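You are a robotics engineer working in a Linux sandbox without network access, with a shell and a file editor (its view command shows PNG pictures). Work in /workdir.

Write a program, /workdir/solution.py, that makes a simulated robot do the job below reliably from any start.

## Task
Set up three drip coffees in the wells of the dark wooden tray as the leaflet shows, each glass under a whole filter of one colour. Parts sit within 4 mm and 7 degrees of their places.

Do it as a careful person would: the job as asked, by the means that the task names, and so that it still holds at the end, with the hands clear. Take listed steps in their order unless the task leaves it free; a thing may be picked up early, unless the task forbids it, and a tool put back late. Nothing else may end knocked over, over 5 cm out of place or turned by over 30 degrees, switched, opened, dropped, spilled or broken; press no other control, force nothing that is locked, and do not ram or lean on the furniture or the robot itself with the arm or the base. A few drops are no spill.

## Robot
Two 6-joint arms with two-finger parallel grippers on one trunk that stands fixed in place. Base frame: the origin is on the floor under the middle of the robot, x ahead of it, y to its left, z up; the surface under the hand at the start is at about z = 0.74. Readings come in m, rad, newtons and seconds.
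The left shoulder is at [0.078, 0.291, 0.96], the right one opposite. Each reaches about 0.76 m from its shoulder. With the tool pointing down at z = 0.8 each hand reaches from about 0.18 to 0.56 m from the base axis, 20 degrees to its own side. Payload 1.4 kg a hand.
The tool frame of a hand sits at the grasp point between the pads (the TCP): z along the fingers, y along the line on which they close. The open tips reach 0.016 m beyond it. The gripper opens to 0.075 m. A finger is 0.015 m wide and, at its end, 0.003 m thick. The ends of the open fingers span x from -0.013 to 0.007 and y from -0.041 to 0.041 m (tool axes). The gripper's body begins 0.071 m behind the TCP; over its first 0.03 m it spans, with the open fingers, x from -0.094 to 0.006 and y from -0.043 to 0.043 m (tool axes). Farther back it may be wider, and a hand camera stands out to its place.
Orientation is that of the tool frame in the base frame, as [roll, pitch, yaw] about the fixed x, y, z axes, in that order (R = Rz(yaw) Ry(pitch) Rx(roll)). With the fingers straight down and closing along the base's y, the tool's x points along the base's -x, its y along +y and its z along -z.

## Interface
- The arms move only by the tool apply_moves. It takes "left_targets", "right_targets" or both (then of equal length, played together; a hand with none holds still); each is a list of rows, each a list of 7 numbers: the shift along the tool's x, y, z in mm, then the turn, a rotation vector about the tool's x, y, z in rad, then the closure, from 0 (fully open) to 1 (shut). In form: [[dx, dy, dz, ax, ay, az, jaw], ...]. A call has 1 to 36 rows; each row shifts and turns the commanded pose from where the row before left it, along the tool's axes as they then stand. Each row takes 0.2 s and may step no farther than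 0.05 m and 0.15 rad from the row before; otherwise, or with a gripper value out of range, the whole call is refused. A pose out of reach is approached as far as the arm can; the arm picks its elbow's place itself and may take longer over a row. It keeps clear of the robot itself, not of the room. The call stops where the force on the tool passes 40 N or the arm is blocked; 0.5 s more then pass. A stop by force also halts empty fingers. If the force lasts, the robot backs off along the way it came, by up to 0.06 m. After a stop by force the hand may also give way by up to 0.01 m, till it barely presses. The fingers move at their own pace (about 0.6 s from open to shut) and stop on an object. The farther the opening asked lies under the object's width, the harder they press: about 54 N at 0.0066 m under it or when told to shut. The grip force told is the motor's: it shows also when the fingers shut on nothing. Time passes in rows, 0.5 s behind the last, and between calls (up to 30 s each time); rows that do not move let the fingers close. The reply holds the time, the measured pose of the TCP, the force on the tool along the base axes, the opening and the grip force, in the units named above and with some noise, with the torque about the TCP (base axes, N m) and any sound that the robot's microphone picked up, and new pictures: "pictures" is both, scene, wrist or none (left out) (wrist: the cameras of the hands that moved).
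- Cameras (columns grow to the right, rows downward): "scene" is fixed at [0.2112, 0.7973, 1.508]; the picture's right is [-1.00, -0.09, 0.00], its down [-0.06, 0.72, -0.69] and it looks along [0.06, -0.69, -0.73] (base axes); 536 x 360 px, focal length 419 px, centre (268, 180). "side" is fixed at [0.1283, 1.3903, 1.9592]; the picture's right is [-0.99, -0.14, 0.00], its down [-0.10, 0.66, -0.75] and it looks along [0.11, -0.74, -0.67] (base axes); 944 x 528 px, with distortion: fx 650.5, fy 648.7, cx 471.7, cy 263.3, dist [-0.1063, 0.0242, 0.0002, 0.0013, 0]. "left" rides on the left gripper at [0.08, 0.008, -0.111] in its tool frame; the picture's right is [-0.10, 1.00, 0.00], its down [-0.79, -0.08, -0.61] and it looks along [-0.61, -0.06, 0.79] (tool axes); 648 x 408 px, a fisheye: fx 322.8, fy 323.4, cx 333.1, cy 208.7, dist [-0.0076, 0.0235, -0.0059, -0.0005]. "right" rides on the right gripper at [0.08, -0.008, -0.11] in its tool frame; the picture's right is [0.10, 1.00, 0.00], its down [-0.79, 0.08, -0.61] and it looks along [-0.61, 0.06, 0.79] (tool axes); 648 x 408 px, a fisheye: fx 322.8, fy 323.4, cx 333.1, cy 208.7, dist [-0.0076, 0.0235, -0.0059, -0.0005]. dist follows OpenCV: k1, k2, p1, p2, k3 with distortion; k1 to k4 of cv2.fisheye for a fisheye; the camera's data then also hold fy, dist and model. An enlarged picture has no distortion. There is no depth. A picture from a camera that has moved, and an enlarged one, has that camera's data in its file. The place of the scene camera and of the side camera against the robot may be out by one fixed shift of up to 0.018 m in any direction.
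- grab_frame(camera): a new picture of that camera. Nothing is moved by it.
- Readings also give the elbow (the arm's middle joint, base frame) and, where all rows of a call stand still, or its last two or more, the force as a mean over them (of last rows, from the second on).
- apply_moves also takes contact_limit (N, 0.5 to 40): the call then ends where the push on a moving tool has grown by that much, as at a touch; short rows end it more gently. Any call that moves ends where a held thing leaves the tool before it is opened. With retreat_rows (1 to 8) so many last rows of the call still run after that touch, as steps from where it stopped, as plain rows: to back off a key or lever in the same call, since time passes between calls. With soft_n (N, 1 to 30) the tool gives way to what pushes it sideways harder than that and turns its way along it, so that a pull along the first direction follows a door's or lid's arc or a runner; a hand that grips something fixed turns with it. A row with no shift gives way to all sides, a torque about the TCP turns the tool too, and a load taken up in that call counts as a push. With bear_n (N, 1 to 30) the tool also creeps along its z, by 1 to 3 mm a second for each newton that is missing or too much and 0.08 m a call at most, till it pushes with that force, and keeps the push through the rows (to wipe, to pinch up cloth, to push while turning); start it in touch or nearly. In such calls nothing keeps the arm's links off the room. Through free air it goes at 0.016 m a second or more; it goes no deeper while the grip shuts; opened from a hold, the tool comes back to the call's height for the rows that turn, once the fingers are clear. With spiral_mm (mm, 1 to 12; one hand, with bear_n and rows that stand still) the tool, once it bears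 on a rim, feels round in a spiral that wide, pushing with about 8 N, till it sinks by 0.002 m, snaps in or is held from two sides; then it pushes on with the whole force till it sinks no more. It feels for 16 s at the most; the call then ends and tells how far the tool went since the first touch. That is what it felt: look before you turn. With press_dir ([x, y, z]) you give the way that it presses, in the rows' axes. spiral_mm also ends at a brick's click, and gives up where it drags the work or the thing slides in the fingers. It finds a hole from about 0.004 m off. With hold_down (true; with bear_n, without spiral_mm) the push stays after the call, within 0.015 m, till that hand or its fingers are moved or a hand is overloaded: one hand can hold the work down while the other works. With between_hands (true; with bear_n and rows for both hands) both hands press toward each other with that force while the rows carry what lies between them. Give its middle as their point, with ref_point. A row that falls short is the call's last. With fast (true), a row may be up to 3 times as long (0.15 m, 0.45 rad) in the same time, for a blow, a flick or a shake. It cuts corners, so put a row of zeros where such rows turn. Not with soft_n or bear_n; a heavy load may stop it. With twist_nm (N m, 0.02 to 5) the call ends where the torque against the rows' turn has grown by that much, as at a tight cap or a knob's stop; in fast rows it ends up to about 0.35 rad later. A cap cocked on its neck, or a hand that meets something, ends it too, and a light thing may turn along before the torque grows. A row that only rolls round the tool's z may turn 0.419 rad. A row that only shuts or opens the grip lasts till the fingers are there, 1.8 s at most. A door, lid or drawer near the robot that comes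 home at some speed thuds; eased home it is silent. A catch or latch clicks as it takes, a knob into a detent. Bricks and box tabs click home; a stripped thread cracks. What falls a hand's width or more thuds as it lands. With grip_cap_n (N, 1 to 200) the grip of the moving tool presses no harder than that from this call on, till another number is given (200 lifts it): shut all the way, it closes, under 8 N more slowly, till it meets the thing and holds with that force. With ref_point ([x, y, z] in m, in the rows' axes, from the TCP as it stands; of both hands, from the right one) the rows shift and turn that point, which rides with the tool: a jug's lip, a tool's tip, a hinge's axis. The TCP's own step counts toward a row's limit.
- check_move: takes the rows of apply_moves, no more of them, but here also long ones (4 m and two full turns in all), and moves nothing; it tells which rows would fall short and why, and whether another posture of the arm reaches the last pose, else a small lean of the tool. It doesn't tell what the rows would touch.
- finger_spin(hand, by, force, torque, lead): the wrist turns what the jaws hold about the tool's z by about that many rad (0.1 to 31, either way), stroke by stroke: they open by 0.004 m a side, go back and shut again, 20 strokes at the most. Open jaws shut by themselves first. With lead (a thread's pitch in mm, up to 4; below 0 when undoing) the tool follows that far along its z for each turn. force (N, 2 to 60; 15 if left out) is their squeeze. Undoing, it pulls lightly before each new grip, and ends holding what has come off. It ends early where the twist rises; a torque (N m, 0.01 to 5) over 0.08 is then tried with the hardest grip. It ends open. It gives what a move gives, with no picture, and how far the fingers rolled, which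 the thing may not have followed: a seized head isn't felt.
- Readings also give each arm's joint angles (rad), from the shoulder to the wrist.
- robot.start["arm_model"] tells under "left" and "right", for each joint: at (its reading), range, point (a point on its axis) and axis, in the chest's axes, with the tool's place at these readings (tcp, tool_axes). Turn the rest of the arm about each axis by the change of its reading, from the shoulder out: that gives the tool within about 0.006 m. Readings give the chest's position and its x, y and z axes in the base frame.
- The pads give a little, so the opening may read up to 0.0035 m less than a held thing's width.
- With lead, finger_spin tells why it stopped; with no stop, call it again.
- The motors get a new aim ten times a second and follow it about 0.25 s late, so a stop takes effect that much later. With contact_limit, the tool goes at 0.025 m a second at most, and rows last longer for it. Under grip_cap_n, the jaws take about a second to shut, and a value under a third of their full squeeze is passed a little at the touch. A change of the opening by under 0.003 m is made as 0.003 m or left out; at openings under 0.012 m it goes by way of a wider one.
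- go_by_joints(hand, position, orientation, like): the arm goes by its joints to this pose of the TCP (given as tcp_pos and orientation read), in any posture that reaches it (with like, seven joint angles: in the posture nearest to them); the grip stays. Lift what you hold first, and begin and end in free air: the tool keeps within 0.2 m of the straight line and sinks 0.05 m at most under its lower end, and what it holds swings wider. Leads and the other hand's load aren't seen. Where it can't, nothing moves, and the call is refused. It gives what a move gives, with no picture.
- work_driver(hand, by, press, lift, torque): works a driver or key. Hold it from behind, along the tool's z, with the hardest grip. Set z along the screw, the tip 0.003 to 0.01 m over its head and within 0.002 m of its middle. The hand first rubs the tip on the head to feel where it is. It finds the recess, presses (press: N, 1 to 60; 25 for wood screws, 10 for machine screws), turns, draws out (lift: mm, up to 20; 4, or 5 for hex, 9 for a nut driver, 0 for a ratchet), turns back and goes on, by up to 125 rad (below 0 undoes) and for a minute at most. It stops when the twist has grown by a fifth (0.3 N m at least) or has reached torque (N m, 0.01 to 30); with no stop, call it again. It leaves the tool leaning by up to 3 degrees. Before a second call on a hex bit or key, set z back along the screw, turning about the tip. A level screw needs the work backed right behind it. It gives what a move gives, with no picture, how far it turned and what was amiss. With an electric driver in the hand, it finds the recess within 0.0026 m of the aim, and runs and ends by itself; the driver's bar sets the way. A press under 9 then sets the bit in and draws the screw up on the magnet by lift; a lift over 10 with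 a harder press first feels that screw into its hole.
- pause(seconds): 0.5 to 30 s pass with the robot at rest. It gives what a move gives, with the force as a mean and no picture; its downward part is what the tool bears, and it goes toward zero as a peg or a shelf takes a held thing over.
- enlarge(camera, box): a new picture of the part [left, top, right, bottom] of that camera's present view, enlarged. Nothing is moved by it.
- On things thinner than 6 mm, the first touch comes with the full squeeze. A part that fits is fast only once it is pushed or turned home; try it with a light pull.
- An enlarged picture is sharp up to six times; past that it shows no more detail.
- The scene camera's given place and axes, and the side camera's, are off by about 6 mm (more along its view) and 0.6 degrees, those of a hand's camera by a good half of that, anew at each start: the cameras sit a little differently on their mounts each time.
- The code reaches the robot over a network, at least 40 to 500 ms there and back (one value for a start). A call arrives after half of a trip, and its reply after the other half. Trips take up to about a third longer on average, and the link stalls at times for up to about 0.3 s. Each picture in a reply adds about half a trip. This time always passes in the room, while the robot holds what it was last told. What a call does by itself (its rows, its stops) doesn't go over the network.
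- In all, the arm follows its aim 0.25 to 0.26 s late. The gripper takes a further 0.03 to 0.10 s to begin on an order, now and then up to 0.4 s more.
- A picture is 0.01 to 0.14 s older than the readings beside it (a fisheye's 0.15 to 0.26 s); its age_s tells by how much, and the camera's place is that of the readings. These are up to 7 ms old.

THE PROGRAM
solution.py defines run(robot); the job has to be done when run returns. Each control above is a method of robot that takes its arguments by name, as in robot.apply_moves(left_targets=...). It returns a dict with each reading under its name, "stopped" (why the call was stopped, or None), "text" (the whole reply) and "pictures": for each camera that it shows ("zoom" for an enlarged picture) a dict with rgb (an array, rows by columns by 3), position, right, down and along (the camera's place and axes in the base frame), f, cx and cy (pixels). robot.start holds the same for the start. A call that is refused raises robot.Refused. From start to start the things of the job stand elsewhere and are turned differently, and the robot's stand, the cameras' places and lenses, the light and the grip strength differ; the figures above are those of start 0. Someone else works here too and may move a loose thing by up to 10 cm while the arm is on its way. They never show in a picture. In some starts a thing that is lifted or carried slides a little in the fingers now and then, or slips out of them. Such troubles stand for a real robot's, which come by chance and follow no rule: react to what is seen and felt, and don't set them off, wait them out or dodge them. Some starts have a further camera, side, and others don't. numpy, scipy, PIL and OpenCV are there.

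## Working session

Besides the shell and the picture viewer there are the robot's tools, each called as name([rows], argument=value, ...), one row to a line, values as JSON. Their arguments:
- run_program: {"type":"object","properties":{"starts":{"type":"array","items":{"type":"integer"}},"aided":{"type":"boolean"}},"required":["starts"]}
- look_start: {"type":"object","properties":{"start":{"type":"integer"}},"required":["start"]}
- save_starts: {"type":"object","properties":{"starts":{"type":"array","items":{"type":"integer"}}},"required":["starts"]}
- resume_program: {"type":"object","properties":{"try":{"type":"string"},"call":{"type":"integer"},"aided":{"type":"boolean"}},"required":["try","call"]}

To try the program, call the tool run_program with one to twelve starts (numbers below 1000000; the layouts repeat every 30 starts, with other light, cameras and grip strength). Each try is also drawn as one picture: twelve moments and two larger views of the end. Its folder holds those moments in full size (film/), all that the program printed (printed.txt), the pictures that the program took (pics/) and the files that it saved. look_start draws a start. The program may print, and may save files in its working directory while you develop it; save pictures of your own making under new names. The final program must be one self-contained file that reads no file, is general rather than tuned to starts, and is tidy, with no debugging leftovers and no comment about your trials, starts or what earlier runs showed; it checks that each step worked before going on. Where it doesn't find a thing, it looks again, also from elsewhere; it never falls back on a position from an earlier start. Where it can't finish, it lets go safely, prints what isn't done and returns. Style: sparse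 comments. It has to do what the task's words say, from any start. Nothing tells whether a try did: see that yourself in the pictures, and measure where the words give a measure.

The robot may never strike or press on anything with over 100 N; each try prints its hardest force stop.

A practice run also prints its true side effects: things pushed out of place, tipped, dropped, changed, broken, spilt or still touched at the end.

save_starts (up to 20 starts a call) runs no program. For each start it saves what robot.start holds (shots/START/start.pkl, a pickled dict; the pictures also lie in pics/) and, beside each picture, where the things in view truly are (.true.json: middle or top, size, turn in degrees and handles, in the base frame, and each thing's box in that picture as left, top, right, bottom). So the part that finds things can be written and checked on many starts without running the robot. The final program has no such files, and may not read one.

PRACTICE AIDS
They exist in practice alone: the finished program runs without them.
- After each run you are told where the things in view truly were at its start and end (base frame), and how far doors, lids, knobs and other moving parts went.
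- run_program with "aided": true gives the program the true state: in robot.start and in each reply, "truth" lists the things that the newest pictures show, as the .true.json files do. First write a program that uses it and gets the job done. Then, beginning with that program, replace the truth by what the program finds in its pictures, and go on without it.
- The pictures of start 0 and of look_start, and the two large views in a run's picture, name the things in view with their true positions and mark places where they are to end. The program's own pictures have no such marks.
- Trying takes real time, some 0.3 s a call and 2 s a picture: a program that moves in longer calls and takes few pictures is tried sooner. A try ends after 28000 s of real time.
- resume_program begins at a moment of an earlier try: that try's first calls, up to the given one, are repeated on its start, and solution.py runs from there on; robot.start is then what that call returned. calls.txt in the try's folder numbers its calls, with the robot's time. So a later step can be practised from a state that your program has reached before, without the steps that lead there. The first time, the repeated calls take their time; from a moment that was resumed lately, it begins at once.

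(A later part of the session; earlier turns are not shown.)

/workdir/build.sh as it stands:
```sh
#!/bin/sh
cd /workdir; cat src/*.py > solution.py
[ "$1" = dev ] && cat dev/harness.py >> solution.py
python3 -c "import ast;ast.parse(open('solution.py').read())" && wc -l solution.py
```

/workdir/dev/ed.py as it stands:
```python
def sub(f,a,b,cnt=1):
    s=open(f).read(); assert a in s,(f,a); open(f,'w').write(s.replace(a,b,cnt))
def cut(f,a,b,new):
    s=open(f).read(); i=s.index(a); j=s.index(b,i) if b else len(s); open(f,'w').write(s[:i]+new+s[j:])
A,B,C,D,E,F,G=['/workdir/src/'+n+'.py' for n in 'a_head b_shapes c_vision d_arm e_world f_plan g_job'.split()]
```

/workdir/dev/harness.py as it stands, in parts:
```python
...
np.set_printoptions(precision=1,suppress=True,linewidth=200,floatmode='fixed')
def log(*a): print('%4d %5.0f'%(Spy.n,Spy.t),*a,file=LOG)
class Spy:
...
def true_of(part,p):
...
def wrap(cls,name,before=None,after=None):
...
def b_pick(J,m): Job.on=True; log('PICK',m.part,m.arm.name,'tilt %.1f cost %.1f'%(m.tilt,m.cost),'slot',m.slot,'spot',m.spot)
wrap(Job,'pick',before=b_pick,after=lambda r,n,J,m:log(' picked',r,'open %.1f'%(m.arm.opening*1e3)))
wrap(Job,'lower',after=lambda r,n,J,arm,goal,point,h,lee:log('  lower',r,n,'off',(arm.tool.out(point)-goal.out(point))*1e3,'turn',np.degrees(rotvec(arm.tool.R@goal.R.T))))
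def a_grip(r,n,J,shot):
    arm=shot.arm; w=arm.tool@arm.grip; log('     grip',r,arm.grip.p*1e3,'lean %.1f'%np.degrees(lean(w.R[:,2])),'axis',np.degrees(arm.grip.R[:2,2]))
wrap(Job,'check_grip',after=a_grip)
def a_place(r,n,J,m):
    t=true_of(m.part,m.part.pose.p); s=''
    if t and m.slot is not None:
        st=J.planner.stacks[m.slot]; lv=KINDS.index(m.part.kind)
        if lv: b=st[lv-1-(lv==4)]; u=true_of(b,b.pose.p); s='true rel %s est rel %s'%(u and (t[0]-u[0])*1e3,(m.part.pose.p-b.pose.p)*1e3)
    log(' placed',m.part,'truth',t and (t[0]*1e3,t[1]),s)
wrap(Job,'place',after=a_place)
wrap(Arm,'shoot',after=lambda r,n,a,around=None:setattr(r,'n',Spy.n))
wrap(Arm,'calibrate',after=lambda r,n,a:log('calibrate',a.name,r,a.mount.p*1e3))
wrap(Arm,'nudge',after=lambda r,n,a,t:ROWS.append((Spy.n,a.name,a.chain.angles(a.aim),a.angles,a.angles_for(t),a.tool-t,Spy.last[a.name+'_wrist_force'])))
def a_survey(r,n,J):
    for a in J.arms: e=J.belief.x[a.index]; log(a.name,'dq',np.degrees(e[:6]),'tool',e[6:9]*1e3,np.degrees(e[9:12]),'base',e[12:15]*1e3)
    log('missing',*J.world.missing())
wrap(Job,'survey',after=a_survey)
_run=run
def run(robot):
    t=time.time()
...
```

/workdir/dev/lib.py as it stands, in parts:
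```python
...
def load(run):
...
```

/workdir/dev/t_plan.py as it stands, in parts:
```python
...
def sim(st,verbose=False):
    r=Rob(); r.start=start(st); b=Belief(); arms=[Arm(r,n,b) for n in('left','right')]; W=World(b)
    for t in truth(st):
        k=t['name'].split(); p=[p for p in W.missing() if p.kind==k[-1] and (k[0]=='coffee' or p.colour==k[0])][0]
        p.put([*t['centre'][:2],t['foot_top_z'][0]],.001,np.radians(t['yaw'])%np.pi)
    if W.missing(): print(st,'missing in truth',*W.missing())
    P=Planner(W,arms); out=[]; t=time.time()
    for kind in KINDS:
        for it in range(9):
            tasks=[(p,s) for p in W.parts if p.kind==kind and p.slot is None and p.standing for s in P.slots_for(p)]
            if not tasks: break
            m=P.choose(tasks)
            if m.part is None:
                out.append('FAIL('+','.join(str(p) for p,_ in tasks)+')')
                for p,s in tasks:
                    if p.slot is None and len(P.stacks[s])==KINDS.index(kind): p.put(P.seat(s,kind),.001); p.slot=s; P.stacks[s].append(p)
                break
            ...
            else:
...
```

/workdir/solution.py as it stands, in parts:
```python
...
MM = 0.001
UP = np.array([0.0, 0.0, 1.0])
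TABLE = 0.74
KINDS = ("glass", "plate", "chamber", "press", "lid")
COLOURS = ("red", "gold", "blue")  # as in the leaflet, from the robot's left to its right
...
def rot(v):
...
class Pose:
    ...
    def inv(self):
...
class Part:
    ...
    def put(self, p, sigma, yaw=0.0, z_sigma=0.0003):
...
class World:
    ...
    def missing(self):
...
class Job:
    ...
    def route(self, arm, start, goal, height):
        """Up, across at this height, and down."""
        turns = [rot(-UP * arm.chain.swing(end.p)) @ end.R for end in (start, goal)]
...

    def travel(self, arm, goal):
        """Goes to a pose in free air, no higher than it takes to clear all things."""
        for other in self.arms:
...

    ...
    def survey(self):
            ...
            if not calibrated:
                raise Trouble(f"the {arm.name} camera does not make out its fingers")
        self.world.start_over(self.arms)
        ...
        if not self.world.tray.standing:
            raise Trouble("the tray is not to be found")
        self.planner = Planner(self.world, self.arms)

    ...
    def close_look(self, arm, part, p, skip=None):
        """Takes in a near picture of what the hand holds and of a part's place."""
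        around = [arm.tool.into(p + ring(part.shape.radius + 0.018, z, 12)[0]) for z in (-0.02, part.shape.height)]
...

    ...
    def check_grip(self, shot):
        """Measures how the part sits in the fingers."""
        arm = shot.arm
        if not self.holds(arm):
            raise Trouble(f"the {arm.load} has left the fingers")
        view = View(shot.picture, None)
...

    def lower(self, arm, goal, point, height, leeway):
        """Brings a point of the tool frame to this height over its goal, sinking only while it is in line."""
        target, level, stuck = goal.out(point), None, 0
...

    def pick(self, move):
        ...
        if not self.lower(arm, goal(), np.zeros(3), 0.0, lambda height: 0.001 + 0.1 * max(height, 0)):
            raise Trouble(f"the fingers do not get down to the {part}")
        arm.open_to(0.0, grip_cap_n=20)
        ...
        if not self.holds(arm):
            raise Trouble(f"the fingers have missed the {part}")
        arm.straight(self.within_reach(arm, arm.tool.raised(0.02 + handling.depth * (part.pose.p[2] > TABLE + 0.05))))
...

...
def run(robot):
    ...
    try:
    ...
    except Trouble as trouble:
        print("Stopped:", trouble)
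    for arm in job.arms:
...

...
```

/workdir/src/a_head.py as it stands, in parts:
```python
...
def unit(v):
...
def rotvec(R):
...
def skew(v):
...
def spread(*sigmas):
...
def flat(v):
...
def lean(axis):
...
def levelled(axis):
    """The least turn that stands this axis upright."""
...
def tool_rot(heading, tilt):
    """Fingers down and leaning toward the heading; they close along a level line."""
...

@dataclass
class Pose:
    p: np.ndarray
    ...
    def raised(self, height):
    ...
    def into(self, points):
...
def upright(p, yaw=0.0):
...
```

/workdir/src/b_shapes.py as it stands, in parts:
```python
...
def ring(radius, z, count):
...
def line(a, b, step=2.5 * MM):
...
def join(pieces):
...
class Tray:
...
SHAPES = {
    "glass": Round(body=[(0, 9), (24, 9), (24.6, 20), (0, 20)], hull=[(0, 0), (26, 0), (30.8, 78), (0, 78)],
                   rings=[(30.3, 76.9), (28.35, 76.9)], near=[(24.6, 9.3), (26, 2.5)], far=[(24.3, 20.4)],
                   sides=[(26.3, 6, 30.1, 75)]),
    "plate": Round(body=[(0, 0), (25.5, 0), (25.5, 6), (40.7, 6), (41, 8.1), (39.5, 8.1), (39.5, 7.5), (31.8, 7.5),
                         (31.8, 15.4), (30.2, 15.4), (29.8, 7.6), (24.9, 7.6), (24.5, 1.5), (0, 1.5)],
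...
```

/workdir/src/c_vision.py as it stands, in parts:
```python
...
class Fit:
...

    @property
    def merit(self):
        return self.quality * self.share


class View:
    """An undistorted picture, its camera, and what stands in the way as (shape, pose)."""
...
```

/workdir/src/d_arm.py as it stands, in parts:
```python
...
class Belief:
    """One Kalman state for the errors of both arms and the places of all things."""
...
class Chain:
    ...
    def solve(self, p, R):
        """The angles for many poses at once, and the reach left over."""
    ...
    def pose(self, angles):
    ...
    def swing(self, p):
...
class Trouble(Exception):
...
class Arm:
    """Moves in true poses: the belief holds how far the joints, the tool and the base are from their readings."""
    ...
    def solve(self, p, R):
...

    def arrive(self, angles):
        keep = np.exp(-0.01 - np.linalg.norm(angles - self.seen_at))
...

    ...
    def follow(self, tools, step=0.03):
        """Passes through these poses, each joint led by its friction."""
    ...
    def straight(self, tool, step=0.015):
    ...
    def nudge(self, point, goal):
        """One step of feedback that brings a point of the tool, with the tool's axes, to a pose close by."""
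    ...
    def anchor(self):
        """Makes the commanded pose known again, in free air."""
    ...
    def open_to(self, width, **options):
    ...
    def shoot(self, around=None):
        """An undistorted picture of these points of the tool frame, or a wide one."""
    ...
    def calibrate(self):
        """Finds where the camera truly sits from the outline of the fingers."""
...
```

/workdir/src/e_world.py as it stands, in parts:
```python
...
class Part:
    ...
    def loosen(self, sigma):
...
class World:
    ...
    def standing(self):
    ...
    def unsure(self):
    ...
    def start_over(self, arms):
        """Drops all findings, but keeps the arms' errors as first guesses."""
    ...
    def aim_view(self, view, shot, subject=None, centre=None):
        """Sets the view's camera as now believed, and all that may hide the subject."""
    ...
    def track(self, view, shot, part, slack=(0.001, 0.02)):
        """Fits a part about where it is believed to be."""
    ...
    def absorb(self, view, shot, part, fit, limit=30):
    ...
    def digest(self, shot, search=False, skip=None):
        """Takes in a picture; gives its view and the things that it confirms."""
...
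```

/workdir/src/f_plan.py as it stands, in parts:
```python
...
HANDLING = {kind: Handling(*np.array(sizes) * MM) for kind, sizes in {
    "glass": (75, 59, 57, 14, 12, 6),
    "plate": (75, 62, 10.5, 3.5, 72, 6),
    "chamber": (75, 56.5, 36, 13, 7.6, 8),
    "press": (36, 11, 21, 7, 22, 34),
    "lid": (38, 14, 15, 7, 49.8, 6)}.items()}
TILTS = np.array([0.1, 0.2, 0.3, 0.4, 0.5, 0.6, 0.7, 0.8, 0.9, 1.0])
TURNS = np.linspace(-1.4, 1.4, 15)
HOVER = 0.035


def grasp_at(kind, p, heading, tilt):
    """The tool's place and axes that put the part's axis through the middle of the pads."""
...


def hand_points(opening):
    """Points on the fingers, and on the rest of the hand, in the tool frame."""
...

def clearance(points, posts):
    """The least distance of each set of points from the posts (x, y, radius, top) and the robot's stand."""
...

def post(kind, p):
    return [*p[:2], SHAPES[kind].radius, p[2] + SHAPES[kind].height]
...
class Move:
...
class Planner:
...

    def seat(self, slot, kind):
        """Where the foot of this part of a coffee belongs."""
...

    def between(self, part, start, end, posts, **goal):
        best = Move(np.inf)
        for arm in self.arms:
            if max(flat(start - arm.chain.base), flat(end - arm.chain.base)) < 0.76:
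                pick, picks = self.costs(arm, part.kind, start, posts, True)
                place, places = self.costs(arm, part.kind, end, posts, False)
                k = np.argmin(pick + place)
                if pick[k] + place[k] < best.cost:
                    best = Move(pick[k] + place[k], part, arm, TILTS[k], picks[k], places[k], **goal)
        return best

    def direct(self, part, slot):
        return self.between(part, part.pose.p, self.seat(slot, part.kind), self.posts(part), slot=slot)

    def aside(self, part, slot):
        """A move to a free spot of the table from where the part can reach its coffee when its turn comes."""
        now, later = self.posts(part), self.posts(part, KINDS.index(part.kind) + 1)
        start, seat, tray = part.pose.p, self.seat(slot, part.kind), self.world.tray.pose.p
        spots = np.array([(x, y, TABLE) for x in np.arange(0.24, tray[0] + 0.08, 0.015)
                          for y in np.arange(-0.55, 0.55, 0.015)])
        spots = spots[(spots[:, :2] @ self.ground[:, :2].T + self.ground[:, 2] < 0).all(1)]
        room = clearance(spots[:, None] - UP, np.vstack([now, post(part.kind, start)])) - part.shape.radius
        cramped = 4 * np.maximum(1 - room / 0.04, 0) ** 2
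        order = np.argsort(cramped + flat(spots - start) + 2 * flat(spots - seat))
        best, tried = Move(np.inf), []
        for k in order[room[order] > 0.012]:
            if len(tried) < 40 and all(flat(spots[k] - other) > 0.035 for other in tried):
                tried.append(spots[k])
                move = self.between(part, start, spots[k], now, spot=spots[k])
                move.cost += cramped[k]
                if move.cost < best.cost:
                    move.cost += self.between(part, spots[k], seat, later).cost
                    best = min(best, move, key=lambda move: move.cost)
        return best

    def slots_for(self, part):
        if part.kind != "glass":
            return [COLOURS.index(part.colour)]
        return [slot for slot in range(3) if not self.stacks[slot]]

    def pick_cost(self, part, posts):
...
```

```bash
cd /workdir && python3 - <<'EOF'
import sys; sys.path.insert(0,'dev')
from ed import *
cut(F,'    "glass": (75, 59','TILTS =','''    "glass": (75, 60.5, 57, 14, 11, 7),
    "plate": (75, 64, 10.5, 3.5, 72, 6),
    "chamber": (75, 57, 36, 13, 7.6, 8),
    "press": (36, 11, 21, 7, 22, 34),
    "lid": (38, 14, 15, 7, 49.8, 6)}.items()}
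''')
sub(F,'HOVER = 0.035\n','HOVER = 0.035\nSPARE = 0.007  # nearer than this to its full stretch an arm cannot be steered\n')
cut(F,'def grasp_at','def hand_points','''def grasp_at(kind, pose, heading, tilt):
    """The tool's place and axes that put the part's axis through the middle of the pads."""
    handling, R = HANDLING[kind], tool_rot(heading, tilt)
    end, h = 10.6 * MM, handling.touch
    far = np.minimum(h / np.tan(tilt), end * np.cos(tilt) + (h - end * np.sin(tilt)) * np.tan(0.72 - tilt))
    middle = (far - h * np.tan(tilt)) / 2
    corner = UP * handling.tips - np.cross(R[..., 1], UP) * np.asarray(middle)[..., None]
    return pose.out(corner - R @ (np.array([6.5, 0, 16]) * MM)), pose.R @ R


''')
cut(F,'def post(kind, p):','@dataclass\nclass Move','''def post(kind, pose):
    hull = pose.out(np.vstack([ring(r, z, 8)[0] for r, z in SHAPES[kind].hull]))
    middle = (hull.min(0) + hull.max(0)) / 2
    return [*middle[:2], flat(hull - middle).max(), hull[:, 2].max()]


def hand_costs(arm, tcp, R, opening, posts, beside, rise, ease, wall):
    """How awkward these tool poses are for reach and room; the fingers only mind the posts `beside`."""
    cost = 0 * tcp[..., 0]
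    for z, least, weight in ((0.0, SPARE, 2.0), (rise, 0.0, 0.5)):
        angles, spare = arm.solve(tcp + UP * z, R)
        free = (angles > arm.chain.low + 0.06).all(-1) & (angles < arm.chain.high - 0.06).all(-1)
        cost += np.where(free & (spare > least), weight * np.maximum(1 - spare / ease, 0) ** 2, np.inf)
    ok = np.isfinite(cost)
    fingers, rest = (tcp[ok][:, None] + points @ R[ok].transpose(0, 2, 1) for points in hand_points(opening))
    room = np.min([clearance(fingers, beside), clearance(rest, posts), rest[..., 2].min(-1) - TABLE,
                   (wall + 0.25 * (rest[..., 2] - TABLE) - rest[..., 0]).min(-1)], axis=0)
    cost[ok] += np.where(room > 0.003, 4 * np.maximum(1 - room / 0.022, 0) ** 2, np.inf)
    return cost


''')
cut(F,'    def seat(self','    def between','''    def bearer(self, slot, kind):
        """What this part of a coffee rests on, once that is in place."""
        below = [self.world.tray] + self.stacks[slot]
        level = KINDS.index(kind) - (kind == "lid")
        return below[level] if level < len(below) else None

    def seat(self, slot, kind):
        """Where the foot of this part of a coffee belongs: on its bearer, and drawn toward the well's axis."""
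        well = self.world.tray.pose.out(np.array([(1 - slot) * Tray.pitch, 0, 0]))
        bearer = self.bearer(slot, kind)
        if bearer is self.world.tray:
            base = well
        else:
            base = bearer.pose.p if bearer else self.seat(slot, KINDS[KINDS.index(kind) - 1 - (kind == "lid")])
        return base + np.r_[np.clip(0.3 * (well - base)[:2], -0.0006, 0.0006), HANDLING[kind].seat]

    def posts(self, without=None, built=0, loose=True):
        """All that stands about; `built` adds so many layers of the coffees ahead of time."""
        tray = self.world.tray.pose
        posts = [[*tray.out(np.array([x, y, 0]))[:2], 0.036, TABLE + Tray.height]
                 for x in np.linspace(-0.155, 0.155, 7) for y in (-0.028, 0.028)] + self.rail
        posts += [post(kind, upright(self.seat(slot, kind))) for slot in range(3) for kind in KINDS[:built]]
        posts += [post(part.kind, part.pose) for part in self.world.parts if part.standing and part is not without
                  and (part.slot is not None or loose and KINDS.index(part.kind) >= built - 1)]
        return np.array(posts)

    def wall(self, kind, p):
        """How far out the hand may go at table height: the leaflet may rise just behind a far part."""
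        backed = p[0] > self.world.tray.pose.p[0] + 0.08 and p[2] < TABLE + 0.01
        return p[0] + SHAPES[kind].radius + 0.025 if backed else 1.0

    def costs(self, arm, kind, pose, posts, picking):
        """For each tilt, the least cost of holding a part at this pose, and the heading that has it."""
        handling, p = HANDLING[kind], pose.p
        fine = not picking and p[2] > TABLE + 0.005
        headings = arm.chain.swing(p) + TURNS
        beside = posts[(flat(posts - np.r_[p, 0]) > 0.015) & (posts[:, 3] > p[2] + 0.006)]
        cost = 0.4 * TURNS ** 2 + hand_costs(
            arm, *grasp_at(kind, pose, headings[None], TILTS[:, None]),
            handling.opening if picking else min(handling.width + 0.013, Arm.WIDEST), posts, beside,
            HOVER + handling.depth * (p[2] > TABLE + 0.05), 0.065 if fine else 0.035, self.wall(kind, p))
        bias = (TILTS - 0.3) ** 2 * (10 if fine else 3)
        return cost.min(1) + np.where(fine & (TILTS > 0.75), np.inf, bias), headings[cost.argmin(1)]

''')
cut(F,'    def between',None,'''    def between(self, part, start, end, posts, **goal):
        best = Move(np.inf)
        for arm in self.arms:
            if max(flat(start.p - arm.chain.base), flat(end - arm.chain.base)) < 0.76:
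                pick, picks = self.costs(arm, part.kind, start, posts, True)
                place, places = self.costs(arm, part.kind, upright(end), posts, False)
                k = np.argmin(pick + place)
                if pick[k] + place[k] < best.cost:
                    best = Move(pick[k] + place[k], part, arm, TILTS[k], picks[k], places[k], **goal)
        return best

    def direct(self, part, slot):
        return self.between(part, part.pose, self.seat(slot, part.kind), self.posts(part), slot=slot)

    def spots(self, radius, posts, near, count):
        """Free spots of the table, close to these points and apart from each other; and how cramped they are."""
        spots = np.mgrid[0.24:self.world.tray.pose.p[0] + 0.08:0.015, -0.55:0.55:0.015, TABLE:1].reshape(3, -1).T
        spots = spots[(spots[:, :2] @ self.ground[:, :2].T + self.ground[:, 2] < 0).all(1)]
        room = clearance(spots[:, None] - UP, posts) - radius
        cramped = 4 * np.maximum(1 - room / 0.04, 0) ** 2
        order, chosen = np.argsort(cramped + sum(flat(spots - p) for p in near)), []
        for k in order[room[order] > 0.012]:
            if len(chosen) < count and all(flat(spots[k] - other) > 0.035 for other, _ in chosen):
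                chosen.append((spots[k], cramped[k]))
        return chosen

    def aside(self, part, slot):
        """A move to a free spot of the table from where the part can reach its coffee when its turn comes."""
        now, later = self.posts(part), self.posts(part, KINDS.index(part.kind) + 1)
        start, seat, best = part.pose, self.seat(slot, part.kind), Move(np.inf)
        for spot, cramped in self.spots(part.shape.radius, self.posts(), (start.p, seat, seat), 40):
            move = self.between(part, start, spot, now, spot=spot)
            move.cost += cramped
            if move.cost < best.cost:
                move.cost += self.between(part, upright(spot), seat, later).cost
                best = min(best, move, key=lambda move: move.cost)
        return best

    def set_down(self, move):
        """A free spot of the table for a part that is already in the hand."""
        posts, k, options = self.posts(), np.argmin(np.abs(TILTS - move.tilt)), [move]
        for spot, cramped in self.spots(move.part.shape.radius, posts, [move.arm.tool.p], 60):
            costs, headings = self.costs(move.arm, move.part.kind, upright(spot), posts, False)
            options.append(replace(move, cost=costs[k] + cramped, place=headings[k], slot=None, spot=spot))
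        return min(options[1:] or options, key=lambda move: move.cost)

    def slots_for(self, part):
        if part.kind != "glass":
            return [COLOURS.index(part.colour)]
        return [slot for slot in range(3) if not self.stacks[slot]]

    def pick_cost(self, part, posts):
        return min(self.costs(arm, part.kind, part.pose, posts, True)[0].min() for arm in self.arms)

    def choose(self, tasks):
        """The next move for these (part, slot) pairs; it first saves any part that would be walled in."""
        move = min((self.direct(*task) for task in tasks), key=lambda move: move.cost)
        if move.cost > self.FAIR:
            relay = min((self.aside(*task) for task in tasks), key=lambda move: move.cost)
            if relay.cost + 1.5 < move.cost:
                return relay
        if move.part is None:
            return move
        fixed = self.posts(loose=False)
        after = np.vstack([fixed, post(move.part.kind, upright(self.seat(move.slot, move.part.kind)))])
        for part in self.world.parts:
            if part.standing and part.slot is None and part is not move.part and part.tries < 3:
                cost = self.pick_cost(part, after)
                if cost > self.FAIR and cost > self.pick_cost(part, fixed) + 1.5:
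                    rescue = self.aside(part, self.slots_for(part)[0])
                    if rescue.cost < cost + 2:
                        return rescue
        return move
''')
EOF
cat > src/g_job.py <<'EOF'


# ---------------------------------------------------------------- the job

SURVEY = [(0.9, 0.36, 0.1), (0.35, 0.26, -0.25), (0.0, 0.36, 0.1), (0.25, 0.45, 0.45), (-0.45, 0.45, 0.45),
          (-0.9, 0.37, 0.1), (-0.7, 0.27, -0.25)]  # outward swing, radius and tilt


class Job:
    TRIES = 10

    def __init__(self, robot):
        self.belief = Belief()
        self.arms = [Arm(robot, name, self.belief) for name in ("left", "right")]
        self.world, self.planner = World(self.belief), None
        self.move, self.placings = None, 0
        self.upset, self.unchecked = False, []

    # -- getting about

    @staticmethod
    def perch(arm, swing, radius, tilt):
        heading = arm.side * swing
        return Pose(np.r_[arm.chain.base[:2] + radius * rot(UP * heading)[:2, 0], 1.0], tool_rot(heading, tilt))

    @staticmethod
    def within_reach(arm, tool):
        out = rot(UP * arm.chain.swing(tool.p))[:, 0]
        tool = Pose(tool.p + out * max(0.15 - flat(tool.p - arm.chain.base), 0), tool.R)
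        for _ in range(6):
            tool = Pose(tool.p - out * max(SPARE - arm.solve(tool.p, tool.R)[1], 0), tool.R)
        return tool

    def route(self, arm, start, goal, height):
        """Up, across at this height, and down."""
        turns = [rot(-UP * arm.chain.swing(end.p)) @ end.R for end in (start, goal)]
        turn = rotvec(turns[1] @ turns[0].T)
        path = [start.raised(z - start.p[2]) for z in np.arange(start.p[2] + 0.02, height, 0.02)]
        count = int(max(flat(goal.p - start.p) / 0.025, np.linalg.norm(turn) / 0.1)) + 1
        for share in np.linspace(0, 1, count + 1):
            p = np.r_[(start.p + share * (goal.p - start.p))[:2], height]
            path.append(Pose(p, rot(UP * arm.chain.swing(p)) @ rot(share * turn) @ turns[0]))
        path += [goal.raised(z - goal.p[2]) for z in np.arange(goal.p[2], height, 0.02)[::-1]]
        return [self.within_reach(arm, tool) for tool in path]

    def glide(self, arm, goal):
        """Goes to a pose in free air, no higher than it takes to clear all things."""
        start = arm.tool
        points = np.vstack(hand_points(arm.opening))
        if arm.load:
            points = np.vstack([points, arm.grip.out(ring(arm.load.shape.radius, 0, 12)[0])])
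        posts = self.planner.posts() if self.planner else np.array([[0.4, 0, 1, TABLE + 0.15]])
        lowest = max(start.p[2], goal.p[2])
        for height in lowest + np.arange(0, max(1.03 - lowest, 0.01), 0.015):
            path = self.route(arm, start, goal, height)
            room = clearance(np.array([tool.out(points) for tool in path]), posts)
            leeway = np.array([min(np.linalg.norm(tool.p - end.p) for end in (start, goal)) for tool in path])
            if (room > np.minimum(0.024, 0.5 * leeway - 0.01)).all():
                break
        arm.follow(path)

    def park(self, arm):
        if not arm.parked:
            self.glide(arm, self.perch(arm, *SURVEY[0]))
            if arm.adrift:
                arm.anchor()
            arm.parked = True

    def travel(self, arm, goal):
        self.park(self.arms[arm is self.arms[0]])
        self.glide(arm, goal)

    def rise(self, arm, height, step=0.015):
        arm.straight(self.within_reach(arm, arm.tool.raised(height)), step)

    def lower(self, arm, goal, point, height, leeway):
        """Brings a point of the tool frame to this height over its goal, sinking only while it is in line."""
        target, level, stuck = goal.out(point), None, 0
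        for _ in range(70):
            tool = arm.tool
            off = tool.out(point) - target
            left = off[2] - height
            in_line = flat(off) < leeway(off[2]) * (1 + 0.1 * stuck)
            if in_line and left < 0.0008:
                return True
            stuck = stuck + 1 if level is not None and off[2] > level - 0.0005 else 0
            if stuck == 0:
                level = off[2]
            if stuck > 12:
                return False
            sink = min(left, 0.0015 + 0.25 * left, 4 * leeway(off[2])) if in_line or left < 0 else 0.0
            turn = rotvec(goal.R @ tool.R.T)
            R = rot(turn * np.clip(np.linalg.norm(turn) / 0.03, 0.3, 1)) @ tool.R
            arm.nudge(point, Pose(target + UP * (off[2] - sink), R))
        return False

    # -- finding things

    def survey(self):
        shots = []
        for arm in self.arms:
            self.park(arm)
        for arm in self.arms:
            calibrated = False
            for stop in SURVEY:
                self.travel(arm, self.perch(arm, *stop))
                calibrated = calibrated or arm.calibrate()
                shots.append(arm.shoot())
                self.world.digest(shots[-1], search=True)
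            if not calibrated:
                raise Trouble(f"the {arm.name} camera does not make out its fingers")
        self.world.start_over(self.arms)
        for shot in shots:
            self.world.digest(shot, search=True)
        self.hunt(self.world.unsure())
        if not self.world.tray.standing:
            raise Trouble("the tray is not to be found")
        self.planner = Planner(self.world, self.arms)

    def go_over(self, spot, turn=0.0):
        """Takes the handier arm to where its camera has a spot in plain view."""
        arm = min(self.arms, key=lambda arm: flat(spot - arm.chain.base) + 0.05 * arm.parked)
        tilt = np.interp(flat(spot - arm.chain.base), [0.15, 0.4, 0.7], [-0.3, 0.1, 0.5])
        heading = arm.chain.swing(spot) + turn
        back = rot(UP * heading)[:, 0] * (0.02 + (1.04 - spot[2]) * tilt)
        self.travel(arm, Pose(np.r_[(spot - back)[:2], 0.97], tool_rot(heading, tilt)))
        return arm

    def hunt(self, parts):
        """Looks for these things, first about where they were and then all over the table."""
        spots = [part.pose.p if part.standing else part.last_seen for part in parts]
        spots = [np.r_[spot[:2], TABLE] for spot in spots if spot is not None]
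        grid = [np.array([x, y, TABLE]) for y in np.linspace(0.5, -0.5, 5) for x in (0.27, 0.48, 0.68)]
        if spots:
            grid.sort(key=lambda p: flat(p - spots[0]))
        for spot, turn in [(spot, turn) for turn in (0.0, 0.7, -0.7) for spot in spots] + [(p, 0.0) for p in grid]:
            if all(part.sure for part in parts):
                return
            self.world.digest(self.go_over(spot, turn).shoot(), search=True)
            for part in parts:
                if part.standing and part.merit > 0 and not part.sure:
                    self.world.digest(self.go_over(part.pose.p, turn - 0.3).shoot(), search=True)
        for part in parts:
            part.standing = part.standing and part.merit > 0

    def close_look(self, arm, part, p, skip=None):
        """Takes in a near picture of what the hand holds and of a part's place."""
        around = [arm.tool.into(p + ring(part.shape.radius + 0.018, z, 12)[0]) for z in (-0.02, part.shape.height)]
        if arm.load:
            around += [arm.grip.out(ring(part.shape.radius + 0.008, z, 12)[0]) for z in (0, part.shape.height)]
        shot = arm.shoot(np.vstack(around))
        if arm.load:
            self.check_grip(shot)
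        return (shot, *self.world.digest(shot, skip=skip))

    def take_out(self, part):
        if part.slot is not None:
            self.planner.stacks[part.slot].remove(part)
        part.standing, part.slot, part.last_seen = False, None, part.pose.p

    def inspect(self, arm, part):
        """Looks whether the top part of a coffee sits in its place; if not, it no longer counts as set."""
        seat = self.planner.seat(part.slot, part.kind)
        for turn in (None, 0.5, -0.5):
            if arm is None or turn:
                arm = self.go_over(seat, turn or 0.0)
            shot, view, _ = self.close_look(arm, part, seat, skip=part)
            fits = [self.world.track(view, shot, part, slack) for slack in ((0.0015, 0.03), (0.005, 0.15))]
            if not any(fits):
                continue
            fit = max(filter(None, fits), key=lambda fit: fit.quality + 0.04 * (fit is fits[0]))
            off, sight = fit.pose.p - seat, unit(seat - view.camera.p)
            if lean(fit.pose.R[:, 2]) < 0.06 and np.linalg.norm(off - 0.6 * sight * (off @ sight)) < 0.0035:
                if part.kind != "press":
                    self.world.absorb(view, shot, part, fit)
                return True
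            if turn and fit.quality > 0.5:
                self.take_out(part)
                part.lay(fit.pose)
                return False
        self.take_out(part)
        return False

    # -- handling

    def check_grip(self, shot):
        """Measures how the part sits in the fingers."""
        arm = shot.arm
        if arm.empty:
            raise Trouble(f"the {arm.load} has left the fingers")
        view = View(shot.picture, None)
        self.world.aim_view(view, shot, arm.load, (arm.tool @ arm.grip).p)
        about = np.eye(6)
        about[:3, 3:] = -skew(arm.tool.R @ arm.grip.p)
        fits = [view.fit(arm.load.shape, arm.tool @ arm.grip, about @ spread([shift] * 3, [turn] * 3) @ about.T)
                for shift, turn in ((0.0015, 0.03), (0.004, 0.12), (0.008, 0.3))]
        fit = max(fits, key=lambda fit: fit.quality + 0.03 * (fit is fits[0]) if fit and fit.share > 0.2 else 0)
        if fit and fit.quality > 0.42:
            arm.grip = arm.tool.inv() @ fit.pose
        return fit

    def pick(self, move):
        """Takes hold of the part, unless things are not where the plan has them."""
        arm, part, handling = move.arm, move.part, HANDLING[move.part.kind]
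        top = part.shape.height - handling.tips

        def goal(height=0.0):
            tool = Pose(*grasp_at(part.kind, part.pose, move.pick, move.tilt))
            return self.within_reach(arm, tool.raised(height)) if height else tool

        arm.open_to(handling.opening)
        planned = {thing: thing.pose.p for thing in self.world.standing()}
        self.travel(arm, goal(top + HOVER))
        part.loosen(0.002)
        self.world.digest(arm.shoot(), search=True)
        if any(flat(thing.pose.p - p) > 0.012 for thing, p in planned.items()):
            return
        for height in (top + 0.015, top * 0.5 + 0.008):
            arm.straight(goal(height))
            part.loosen(0.001)
            if part not in self.close_look(arm, part, part.pose.p)[2]:
                self.take_out(part)
                self.rise(arm, top + HOVER - height)
                return
        if not self.lower(arm, goal(), np.zeros(3), 0.0, lambda height: 0.001 + 0.1 * max(height, 0)):
            raise Trouble(f"the fingers do not get down to the {part}")
        arm.open_to(0.0, grip_cap_n=20)
        self.take_out(part)
        if abs(arm.opening - handling.width) > 0.005:
            raise Trouble(f"the fingers have missed the {part}")
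        arm.load, arm.grip = part, arm.tool.inv() @ part.pose
        arm.grip.p[1] -= arm.grip.out(UP * (handling.tips + handling.touch))[1]
        self.rise(arm, 0.02 + handling.depth * (part.pose.p[2] > TABLE + 0.05))
        self.check_grip(arm.shoot(arm.grip.out(np.vstack(
            [ring(part.shape.radius + 0.012, z, 12)[0] for z in (0, part.shape.height)]))))

    def place(self, move):
        """Sets the held part into its coffee or onto the table; it keeps hold of one that does not go in."""
        arm, part, handling = move.arm, move.part, HANDLING[move.part.kind]
        bearer = None if move.slot is None else self.planner.bearer(move.slot, part.kind)
        depth = handling.depth if bearer else 0.0

        def seat():
            return self.planner.seat(move.slot, part.kind) if bearer else move.spot

        def goal():
            R = tool_rot(move.place, move.tilt)
            R = levelled(R @ arm.grip.R[:, 2]) @ R
            return Pose(seat() - R @ arm.grip.p, R)

        def leeway(height):
            if not bearer:
                return 0.003
            return 0.0014 if height < depth - 0.002 else 0.0007 + 0.15 * max(height - depth - 0.002, 0)

        self.travel(arm, goal().raised(depth + HOVER))
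        if bearer:
            bearer.loosen(0.001)
        seen = self.close_look(arm, part, seat())[2]
        arm.straight(self.within_reach(arm, goal().raised(depth + 0.018)))
        seen += self.close_look(arm, part, seat())[2]
        if bearer and bearer not in seen:
            before = seat()
            if bearer not in self.world.digest(arm.shoot(), search=True)[1] or flat(seat() - before) > 0.008:
                raise Trouble(f"the {bearer} is not seen where it was")
        self.lower(arm, goal(), arm.grip.p, depth + 0.006, leeway)
        self.close_look(arm, part, seat())
        self.lower(arm, goal(), arm.grip.p, 0.0, leeway)
        self.close_look(arm, part, seat())
        held = arm.tool @ arm.grip
        if bearer and (held.p[2] > seat()[2] + 0.003 or flat(held.p - seat()) > 0.0035 or lean(held.R[:, 2]) > 0.07):
            self.rise(arm, max(seat()[2] + depth + 0.02 - held.p[2], 0.01), 0.008)
            return
        arm.open_to(handling.width + 0.013)
        arm.load = None
        part.put(seat(), 0.002)
        if bearer:
            part.slot = move.slot
            self.planner.stacks[move.slot].append(part)
        self.rise(arm, part.shape.height - handling.tips + 0.025, 0.008)
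        if bearer:
            self.inspect(arm, part)

    def recover(self):
        """Gets the hands clear after trouble, and has the coffees looked over."""
        self.upset, self.unchecked = False, [0, 1, 2]
        for arm in self.arms:
            if arm.load:
                arm.open_to(0.0)
                if arm.empty:
                    arm.load.last_seen, arm.load = arm.tool.p, None
            if not arm.parked:
                if not arm.load:
                    arm.open_to(max(arm.opening + 0.012, 0.036))
                self.rise(arm, 0.035)
                arm.anchor()

    # -- the order of things

    def tasks(self):
        """The (part, slot) pairs of the lowest layer that is still to be done."""
        for level, kind in enumerate(KINDS):
            tasks = [(part, slot) for part in self.world.parts
                     if part.kind == kind and part.slot is None and part.tries < self.TRIES
                     for slot in self.planner.slots_for(part) if len(self.planner.stacks[slot]) == level]
            if tasks:
                return tasks
        return []

    def step(self):
        """Does the next thing that is due; False once there is none."""
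        lost = [part for part in self.world.parts if not part.standing and part.tries < self.TRIES]
        if self.upset:
            self.recover()
        elif self.move and self.move.arm.load:
            self.placings += 1
            self.place(self.move if self.placings < 4 else self.planner.set_down(self.move))
        elif self.unchecked:
            stack = self.planner.stacks[self.unchecked[-1]]
            if not stack or self.inspect(None, stack[-1]):
                self.unchecked.pop()
        elif lost:
            self.hunt(lost)
            for part in lost:
                part.tries += 0 if part.standing else 5
        elif self.tasks():
            tasks = self.tasks()
            self.move, self.placings = self.planner.choose(tasks), 0
            if self.move.part:
                self.move.part.tries += 1
                self.pick(self.move)
            else:
                self.move = None
                for part in {part for part, _ in tasks}:
                    part.tries += 4
                    self.take_out(part)
        elif self.move:
            self.move, self.unchecked = None, [0, 1, 2]
        else:
            return False
        return True

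    def build(self):
        for _ in range(200):
            try:
                if not self.step():
                    return
            except Trouble as trouble:
                print("Trouble:", trouble)
                self.upset = True

    def finish(self):
        for arm in self.arms:
            with suppress(Trouble):
                self.park(arm)
        undone = [str(part) for part in self.world.parts if part.slot is None]
        print("Not in place: " + ", ".join(undone) if undone else "The three coffees are set up.")


def run(robot):
    job = Job(robot)
    try:
        job.survey()
        job.build()
    except Trouble as trouble:
        print("Stopped:", trouble)
    job.finish()
EOF
python3 - <<'EOF'
import sys; sys.path.insert(0,'dev')
from ed import *
sub(D,'''    def arrive(self''','''    @property
    def empty(self):
        return self.opening < 0.002

    def arrive(self''')
f='dev/harness.py'
sub(f,"wrap(Job,'pick',before=b_pick,after=lambda r,n,J,m:log(' picked',r,'open %.1f'%(m.arm.opening*1e3)))","wrap(Job,'pick',before=b_pick,after=lambda r,n,J,m:log(' picked',bool(m.arm.load),'open %.1f'%(m.arm.opening*1e3)))")
sub(f,"log('     grip',r,","log('     grip',r and 'q%.2f'%r.quality,")
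cut(f,"def a_place","wrap(Arm,'shoot'","""def a_place(r,n,J,m):
    t=true_of(m.part,m.part.pose.p); s=''
    if m.arm.load: return log(' KEPT HOLD')
    if t and m.slot is not None:
        b=J.planner.bearer(m.slot,m.part.kind)
        if b is not J.world.tray: u=true_of(b,b.pose.p); s='true rel %s est rel %s'%(u and (t[0]-u[0])*1e3,(m.part.pose.p-b.pose.p)*1e3)
    log(' placed',m.part,'truth',t and (t[0]*1e3,t[1]),s)
wrap(Job,'place',after=a_place)
wrap(Job,'inspect',after=lambda r,n,J,arm,p:(not r or n>2 and arm) and log(' INSPECT',p,r,n,'askew' if p.askew else ''))
wrap(Job,'hunt',before=lambda J,ps:ps and log('HUNT',*ps),after=lambda r,n,J,ps:ps and log(' hunted',n,*[(str(p),p.sure,p.pose.p*1e3) for p in ps]))
wrap(Job,'recover',before=lambda J:log('RECOVER'))
_print=print
def print(*a,**k):
    _print(*a,**k)
    if not k: log('PRINT',*a)
""")
sub(f,"def log(*a): print(","def log(*a): _print(")
cut(f,"wrap(Arm,'nudge'","def a_survey","")
sub(f,"log('missing',*J.world.missing())","log('unsure',*J.world.unsure())")
sub(f,"wrap(Job,'lower',after=lambda r,n,J,arm,goal,point,h,lee:log('  lower',r,n,'off',(arm.tool.out(point)-goal.out(point))*1e3,'turn',np.degrees(rotvec(arm.tool.R@goal.R.T))))","wrap(Job,'lower',after=lambda r,n,J,arm,goal,point,h,lee:log('  lower',r,n,'off',(arm.tool.out(point)-goal.out(point))*1e3,'turn',np.degrees(rotvec(arm.tool.R@goal.R.T)),'spare %.0f'%(1e3*arm.solve(goal.p,goal.R)[1]),'F',np.array(Spy.last.get(arm.name+'_wrist_force',0.))))")
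sub('dev/t_plan.py','for p in W.missing() if','for p in W.unsure() if not p.standing and')
sub('dev/t_plan.py',"    if W.missing(): print(st,'missing in truth',*W.missing())\n","")
EOF
./build.sh dev && (python3 dev/t_plan.py $(seq 0 14) > /tmp/p1 & python3 dev/t_plan.py $(seq 15 29) > /tmp/p2; wait; cat /tmp/p1 /tmp/p2)
```

```text
1566 solution.py
0 6s cgl:L0.3/0.0 cgl:L0.3/0.4 cgl:L0.6/2.5 rpl:L0.3/0.0 gpl:L0.3/0.0 bpl:L0.4/0.2 gch:R0.4/0.2 bch:R0.5/1.7 rch:R0.6/1.8 bpr:R0.4/0.2 gpr:R0.4/0.2 [rpr:R0.9/4.2] rpr:L0.3/0.0 bli:R0.3/0.0 gli:R0.4/0.2 rli:R0.6/1.9
1 3s cgl:L0.3/0.0 cgl:L0.3/0.7 cgl:L0.6/2.7 rpl:L0.3/0.0 gpl:L0.4/0.3 bpl:L0.6/1.4 bch:R0.3/0.1 gch:R0.3/0.2 rch:R0.5/0.8 bpr:R0.3/0.0 gpr:L0.4/0.6 rpr:R0.6/1.3 gli:R0.3/0.0 bli:R0.3/0.0 rli:R0.5/0.6
2 4s cgl:L0.3/0.0 cgl:L0.4/0.5 cgl:L0.5/3.4 rpl:L0.3/0.0 gpl:L0.4/0.2 bpl:L0.6/1.9 bch:R0.3/0.0 gch:R0.3/0.3 rch:R0.4/0.6 bpr:R0.3/0.0 gpr:R0.3/0.3 FAIL(red press) bli:R0.3/0.0 gli:R0.3/0.5 rli:R0.5/0.6
3 5s cgl:R0.3/0.0 cgl:L0.3/0.1 FAIL(clear glass) rpl:L0.4/0.1 gpl:L0.6/1.6 [bpl:L0.3/0.1] bpl:R0.4/0.1 bch:R0.4/0.2 gch:R0.5/0.7 rch:R0.6/3.5 gpr:R0.5/0.8 bpr:R0.7/3.6 FAIL(red press) bli:R0.4/0.3 rli:R0.7/2.6 FAIL(gold lid)
4 7s cgl:L0.4/0.1 cgl:L0.5/1.2 [cgl:L0.6/0.9] cgl:R0.3/0.0 rpl:L0.4/0.2 gpl:L0.6/1.5 [bpl:L0.3/0.2] bpl:R0.3/0.1 bch:R0.4/0.1 gch:R0.5/0.7 [rch:R0.8/2.9] rch:L0.4/0.3 rpr:L0.4/0.5 bpr:R0.4/0.6 gpr:R0.5/0.8 bli:R0.4/0.4 rli:R0.7/2.8 FAIL(gold lid)
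5 10s cgl:L0.3/0.0 cgl:L0.3/0.5 FAIL(clear glass) rpl:L0.4/0.2 bpl:L0.5/0.8 gpl:L0.7/2.9 gch:L0.4/0.2 bch:R0.6/1.9 FAIL(red chamber) rpr:L0.4/0.2 gpr:L0.5/0.8 bpr:L0.6/1.9 [rli:R0.3/0.2] rli:L0.4/0.2 [gli:R0.1/0.9] gli:L0.4/0.5 FAIL(blue lid)
6 2s cgl:R0.3/0.6 cgl:L0.6/2.0 FAIL(clear glass) rpl:L0.3/0.1 gpl:L0.6/1.8 bpl:L0.7/3.4 bch:R0.3/0.0 gch:R0.4/0.4 rch:R0.7/2.5 rpr:L0.4/0.3 bpr:R0.3/0.4 gpr:R0.4/0.6 bli:R0.3/0.4 gli:R0.4/0.6 rli:R0.6/1.4
7 3s cgl:L0.3/0.0 cgl:L0.6/2.3 FAIL(clear glass) rpl:L0.3/0.0 gpl:L0.3/0.0 bpl:L0.5/1.2 bch:R0.3/0.0 gch:R0.3/0.6 rch:R0.5/0.7 gpr:R0.3/0.1 bpr:L0.6/2.1 rpr:R0.6/2.1 bli:R0.3/0.0 gli:R0.3/0.3 rli:R0.5/1.0
8 3s cgl:L0.3/0.0 cgl:L0.3/0.0 cgl:L0.3/0.3 rpl:L0.3/0.0 gpl:L0.3/0.0 bpl:L0.3/0.0 gch:R0.4/0.4 bch:R0.6/1.4 rch:R0.6/1.8 bpr:L0.4/0.3 gpr:R0.4/0.7 rpr:L0.4/0.8 bli:R0.4/0.2 gli:R0.4/0.3 rli:R0.6/2.2
9 11s cgl:L0.4/0.2 cgl:L0.4/0.8 cgl:L0.5/1.7 rpl:L0.4/0.4 bpl:L0.5/0.9 gpl:L0.7/3.6 gch:R0.6/1.3 [rch:R0.3/0.8] rch:L0.4/0.5 [bch:R1.0/5.3] bch:R0.3/0.0 bpr:R0.3/0.1 rpr:L0.5/0.8 gpr:R0.6/1.9 bli:R0.4/0.5 gli:R0.6/1.4 [rli:R0.3/0.6] rli:L0.5/0.6
10 7s cgl:L0.3/0.1 cgl:L0.5/1.1 [cgl:L0.3/0.7] cgl:R0.4/0.1 rpl:L0.4/0.1 gpl:L0.6/1.4 [bpl:L0.3/0.2] bpl:R0.4/0.2 bch:R0.4/0.8 gch:R0.5/1.0 rch:R0.7/2.6 rpr:L0.5/0.6 bpr:R0.5/0.8 gpr:R0.5/1.8 bli:R0.5/0.6 gli:R0.6/1.9 rli:L0.7/2.7
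11 3s cgl:L0.3/0.0 cgl:L0.4/0.6 cgl:L0.6/1.9 rpl:L0.3/0.0 gpl:L0.4/0.2 bpl:L0.6/1.9 rch:R0.4/1.5 bch:R0.5/1.6 FAIL(gold chamber) bpr:R0.3/0.0 gpr:R0.3/0.1 rpr:R0.5/0.6 bli:R0.3/0.0 gli:R0.3/0.0 rli:R0.5/0.9
12 4s cgl:L0.3/0.0 cgl:L0.3/0.1 cgl:L0.4/0.9 bpl:L0.4/0.1 rpl:L0.3/0.2 gpl:L0.6/2.4 rch:L0.3/0.0 bch:R0.3/0.0 FAIL(gold chamber) rpr:L0.3/0.0 bpr:L0.4/0.4 gpr:R0.5/0.6 gli:R0.5/0.6 bli:R0.5/0.7 rli:L0.5/1.1
13 5s cgl:L0.3/0.0 cgl:L0.3/0.0 cgl:R0.3/0.3 rpl:L0.3/0.0 gpl:L0.4/0.5 bpl:L0.5/0.6 bch:R0.3/0.1 rch:R0.4/1.0 FAIL(gold chamber) gpr:R0.3/0.0 bpr:R0.4/0.4 rpr:R0.4/0.4 gli:R0.3/0.0 bli:R0.3/0.0 rli:R0.4/0.5
14 3s cgl:L0.3/0.1 cgl:L0.5/0.9 FAIL(clear glass) rpl:L0.3/0.0 gpl:L0.6/1.8 bpl:L0.7/3.1 bch:R0.3/0.0 gch:R0.4/0.1 rch:R0.5/1.8 bpr:R0.3/0.0 rpr:L0.4/0.2 gpr:R0.4/0.2 gli:R0.4/0.3 bli:R0.4/0.5 rli:R0.6/1.4
[[-173.    -88.    -11.77  -74.23  -88.   -118.  ]
 [ 148.    118.    161.23  101.77   88.    118.  ]]
15 6s cgl:L0.3/0.0 cgl:L0.4/0.2 cgl:L0.6/2.3 rpl:L0.3/0.0 gpl:L0.4/0.4 bpl:L0.7/2.4 gch:R0.4/0.7 [rch:R0.8/1.9] rch:L0.3/0.0 [bch:R0.8/2.7] bch:R0.3/0.0 gpr:R0.3/0.1 rpr:L0.5/0.5 bpr:R0.4/1.1 gli:R0.3/0.6 rli:R0.5/0.8 bli:R0.5/0.9
16 4s cgl:L0.3/0.1 cgl:L0.4/0.2 cgl:L0.3/1.2 rpl:L0.3/0.0 gpl:L0.3/0.0 bpl:L0.4/0.1 bch:R0.3/0.0 rch:R0.6/1.5 FAIL(gold chamber) gpr:L0.3/0.1 bpr:L0.4/0.4 rpr:L0.3/0.6 bli:R0.3/0.1 gli:R0.4/0.2 rli:R0.6/2.2
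17 5s cgl:L0.3/0.4 cgl:L0.1/1.3 FAIL(clear glass) rpl:L0.3/0.0 bpl:L0.3/0.0 gpl:L0.3/0.2 gch:L0.5/1.0 bch:R0.5/1.5 rch:L0.6/2.3 bpr:L0.3/0.0 rpr:L0.3/0.3 gpr:L0.1/1.8 bli:R0.5/1.3 gli:R0.7/3.1 [rli:R0.3/0.1] rli:L0.3/0.0
18 5s cgl:L0.6/1.3 cgl:L0.6/1.7 cgl:L0.7/4.0 rpl:L0.6/1.5 gpl:L0.7/2.9 bpl:L0.7/3.3 bch:R0.3/0.0 gch:R0.5/0.7 rch:R0.7/3.6 bpr:R0.3/0.0 gpr:R0.5/0.7 rpr:L0.6/2.7 bli:R0.3/0.0 gli:R0.5/0.8 [rli:R0.3/2.1] rli:L0.6/2.1
19 6s cgl:L0.3/0.0 cgl:L0.2/0.3 [cgl:L0.1/0.7] cgl:R0.3/0.1 rpl:L0.3/0.0 gpl:L0.4/0.3 bpl:L0.5/0.7 gch:R0.3/0.0 bch:R0.3/0.0 rch:R0.5/2.3 rpr:R0.4/0.4 gpr:R0.3/1.1 FAIL(blue press) bli:R0.3/0.0 gli:R0.3/0.3 rli:R0.4/0.8
20 14s cgl:L0.3/0.0 cgl:L0.3/0.2 cgl:L0.5/1.2 rpl:L0.3/0.0 bpl:L0.5/1.2 gpl:L0.6/2.4 [rch:R0.3/0.6] rch:L0.3/0.0 [bch:R0.8/2.2] bch:R0.4/0.1 [gch:R0.9/5.0] gch:L0.4/0.2 rpr:L0.3/0.1 gpr:L0.4/0.3 bpr:L0.6/1.5 bli:R0.4/0.3 gli:R0.6/1.3 [rli:R0.3/0.4] rli:L0.3/0.0
21 3s cgl:L0.3/0.0 cgl:L0.3/0.6 FAIL(clear glass) rpl:L0.3/0.0 bpl:L0.5/0.7 gpl:L0.5/0.9 bch:R0.3/0.0 gch:R0.3/0.0 rch:R0.5/1.2 gpr:R0.3/0.0 rpr:L0.3/0.1 bpr:R0.2/0.3 gli:R0.3/0.0 bli:R0.4/0.2 rli:R0.5/1.1
22 5s cgl:L0.3/0.0 cgl:L0.5/0.8 cgl:L0.5/1.4 rpl:L0.4/0.2 bpl:L0.5/0.8 gpl:L0.7/3.2 gch:R0.5/1.2 rch:R0.7/3.7 [bch:R1.0/6.9] bch:R0.3/0.1 bpr:R0.4/0.2 gpr:L0.4/0.2 rpr:L0.3/0.5 bli:R0.4/0.3 rli:L0.5/1.7 gli:R0.6/1.8
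23 7s cgl:L0.3/0.0 FAIL(clear glass,clear glass,clear glass,clear glass) rpl:L0.5/0.9 bpl:L0.6/2.0 [gpl:L0.9/4.0] gpl:L0.5/0.5 gch:R0.7/2.5 FAIL(red chamber,blue chamber) rpr:L0.4/0.2 gpr:L0.5/0.8 bpr:L0.7/2.5 bli:R0.5/1.2 gli:R0.7/2.7 [rli:R0.3/0.3] rli:L0.4/0.2
24 10s cgl:L0.3/0.0 cgl:L0.4/0.4 cgl:L0.6/1.9 rpl:L0.3/0.1 gpl:L0.6/1.6 [bpr:R0.9/4.8] bpl:L0.6/1.9 bch:R0.5/0.6 gch:R0.6/2.3 [rch:R0.8/2.3] rch:L0.4/0.1 bpr:R0.5/0.6 gpr:L0.5/1.3 FAIL(red press) bli:R0.7/2.2 gli:R0.7/2.3 [rli:R0.3/0.2] rli:L0.4/0.2
25 5s cgl:L0.3/0.0 cgl:L0.3/0.3 [rpr:L0.9/4.8] cgl:L0.4/0.5 rpl:L0.3/0.0 bpl:L0.4/0.1 gpl:L0.5/1.2 bch:R0.2/0.5 gch:R0.6/1.4 rch:R0.7/2.3 rpr:L0.3/0.0 bpr:R0.3/0.0 gpr:L0.2/0.3 bli:R0.3/0.0 gli:R0.5/0.6 rli:R0.7/2.5
26 3s cgl:L0.3/0.0 cgl:L0.3/0.1 cgl:L0.4/0.6 rpl:L0.3/0.0 gpl:L0.3/0.0 bpl:L0.4/0.3 bch:R0.3/0.0 gch:L0.2/0.1 FAIL(red chamber) gpr:L0.3/0.1 bpr:R0.2/0.6 rpr:R0.6/1.5 bli:R0.4/0.1 gli:R0.4/0.2 rli:R0.6/2.1
27 3s cgl:L0.3/0.1 cgl:L0.5/2.2 cgl:R0.1/2.3 rpl:L0.3/0.0 gpl:L0.4/0.2 bpl:R0.4/0.8 rch:R0.3/0.0 bch:R0.3/0.0 gch:R0.4/0.6 gpr:R0.3/0.0 rpr:R0.3/0.3 bpr:R0.5/1.8 rli:R0.3/0.0 bli:R0.3/0.1 gli:R0.2/0.4
28 10s cgl:L0.4/0.1 cgl:L0.4/0.2 cgl:L0.6/2.4 rpl:L0.4/0.2 bpl:L0.4/0.3 gpl:L0.5/0.9 bch:R0.4/0.2 gch:L0.6/2.0 [rch:R0.5/0.9] rch:L0.4/0.5 gpr:L0.4/0.4 bpr:L0.5/1.2 rpr:L0.6/2.3 gli:R0.7/2.6 [rli:R0.3/0.6] rli:L0.5/0.6 FAIL(blue lid)
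29 10s cgl:L0.3/0.1 cgl:L0.3/0.1 cgl:L0.3/0.6 rpl:L0.3/0.0 bpl:L0.3/0.0 gpl:L0.3/0.2 bch:R0.3/0.2 rch:R0.7/4.0 FAIL(gold chamber) bpr:L0.3/0.0 gpr:R0.5/0.7 [rpr:R0.3/0.4] rpr:L0.3/0.0 bli:R0.3/0.0 gli:R0.5/0.7 [rli:R0.2/0.2] rli:L0.3/0.0
[[-173.    -87.99  -11.78  -74.23  -87.99 -118.  ]
 [ 148.    118.01  161.22  101.77   88.01  118.  ]]
```

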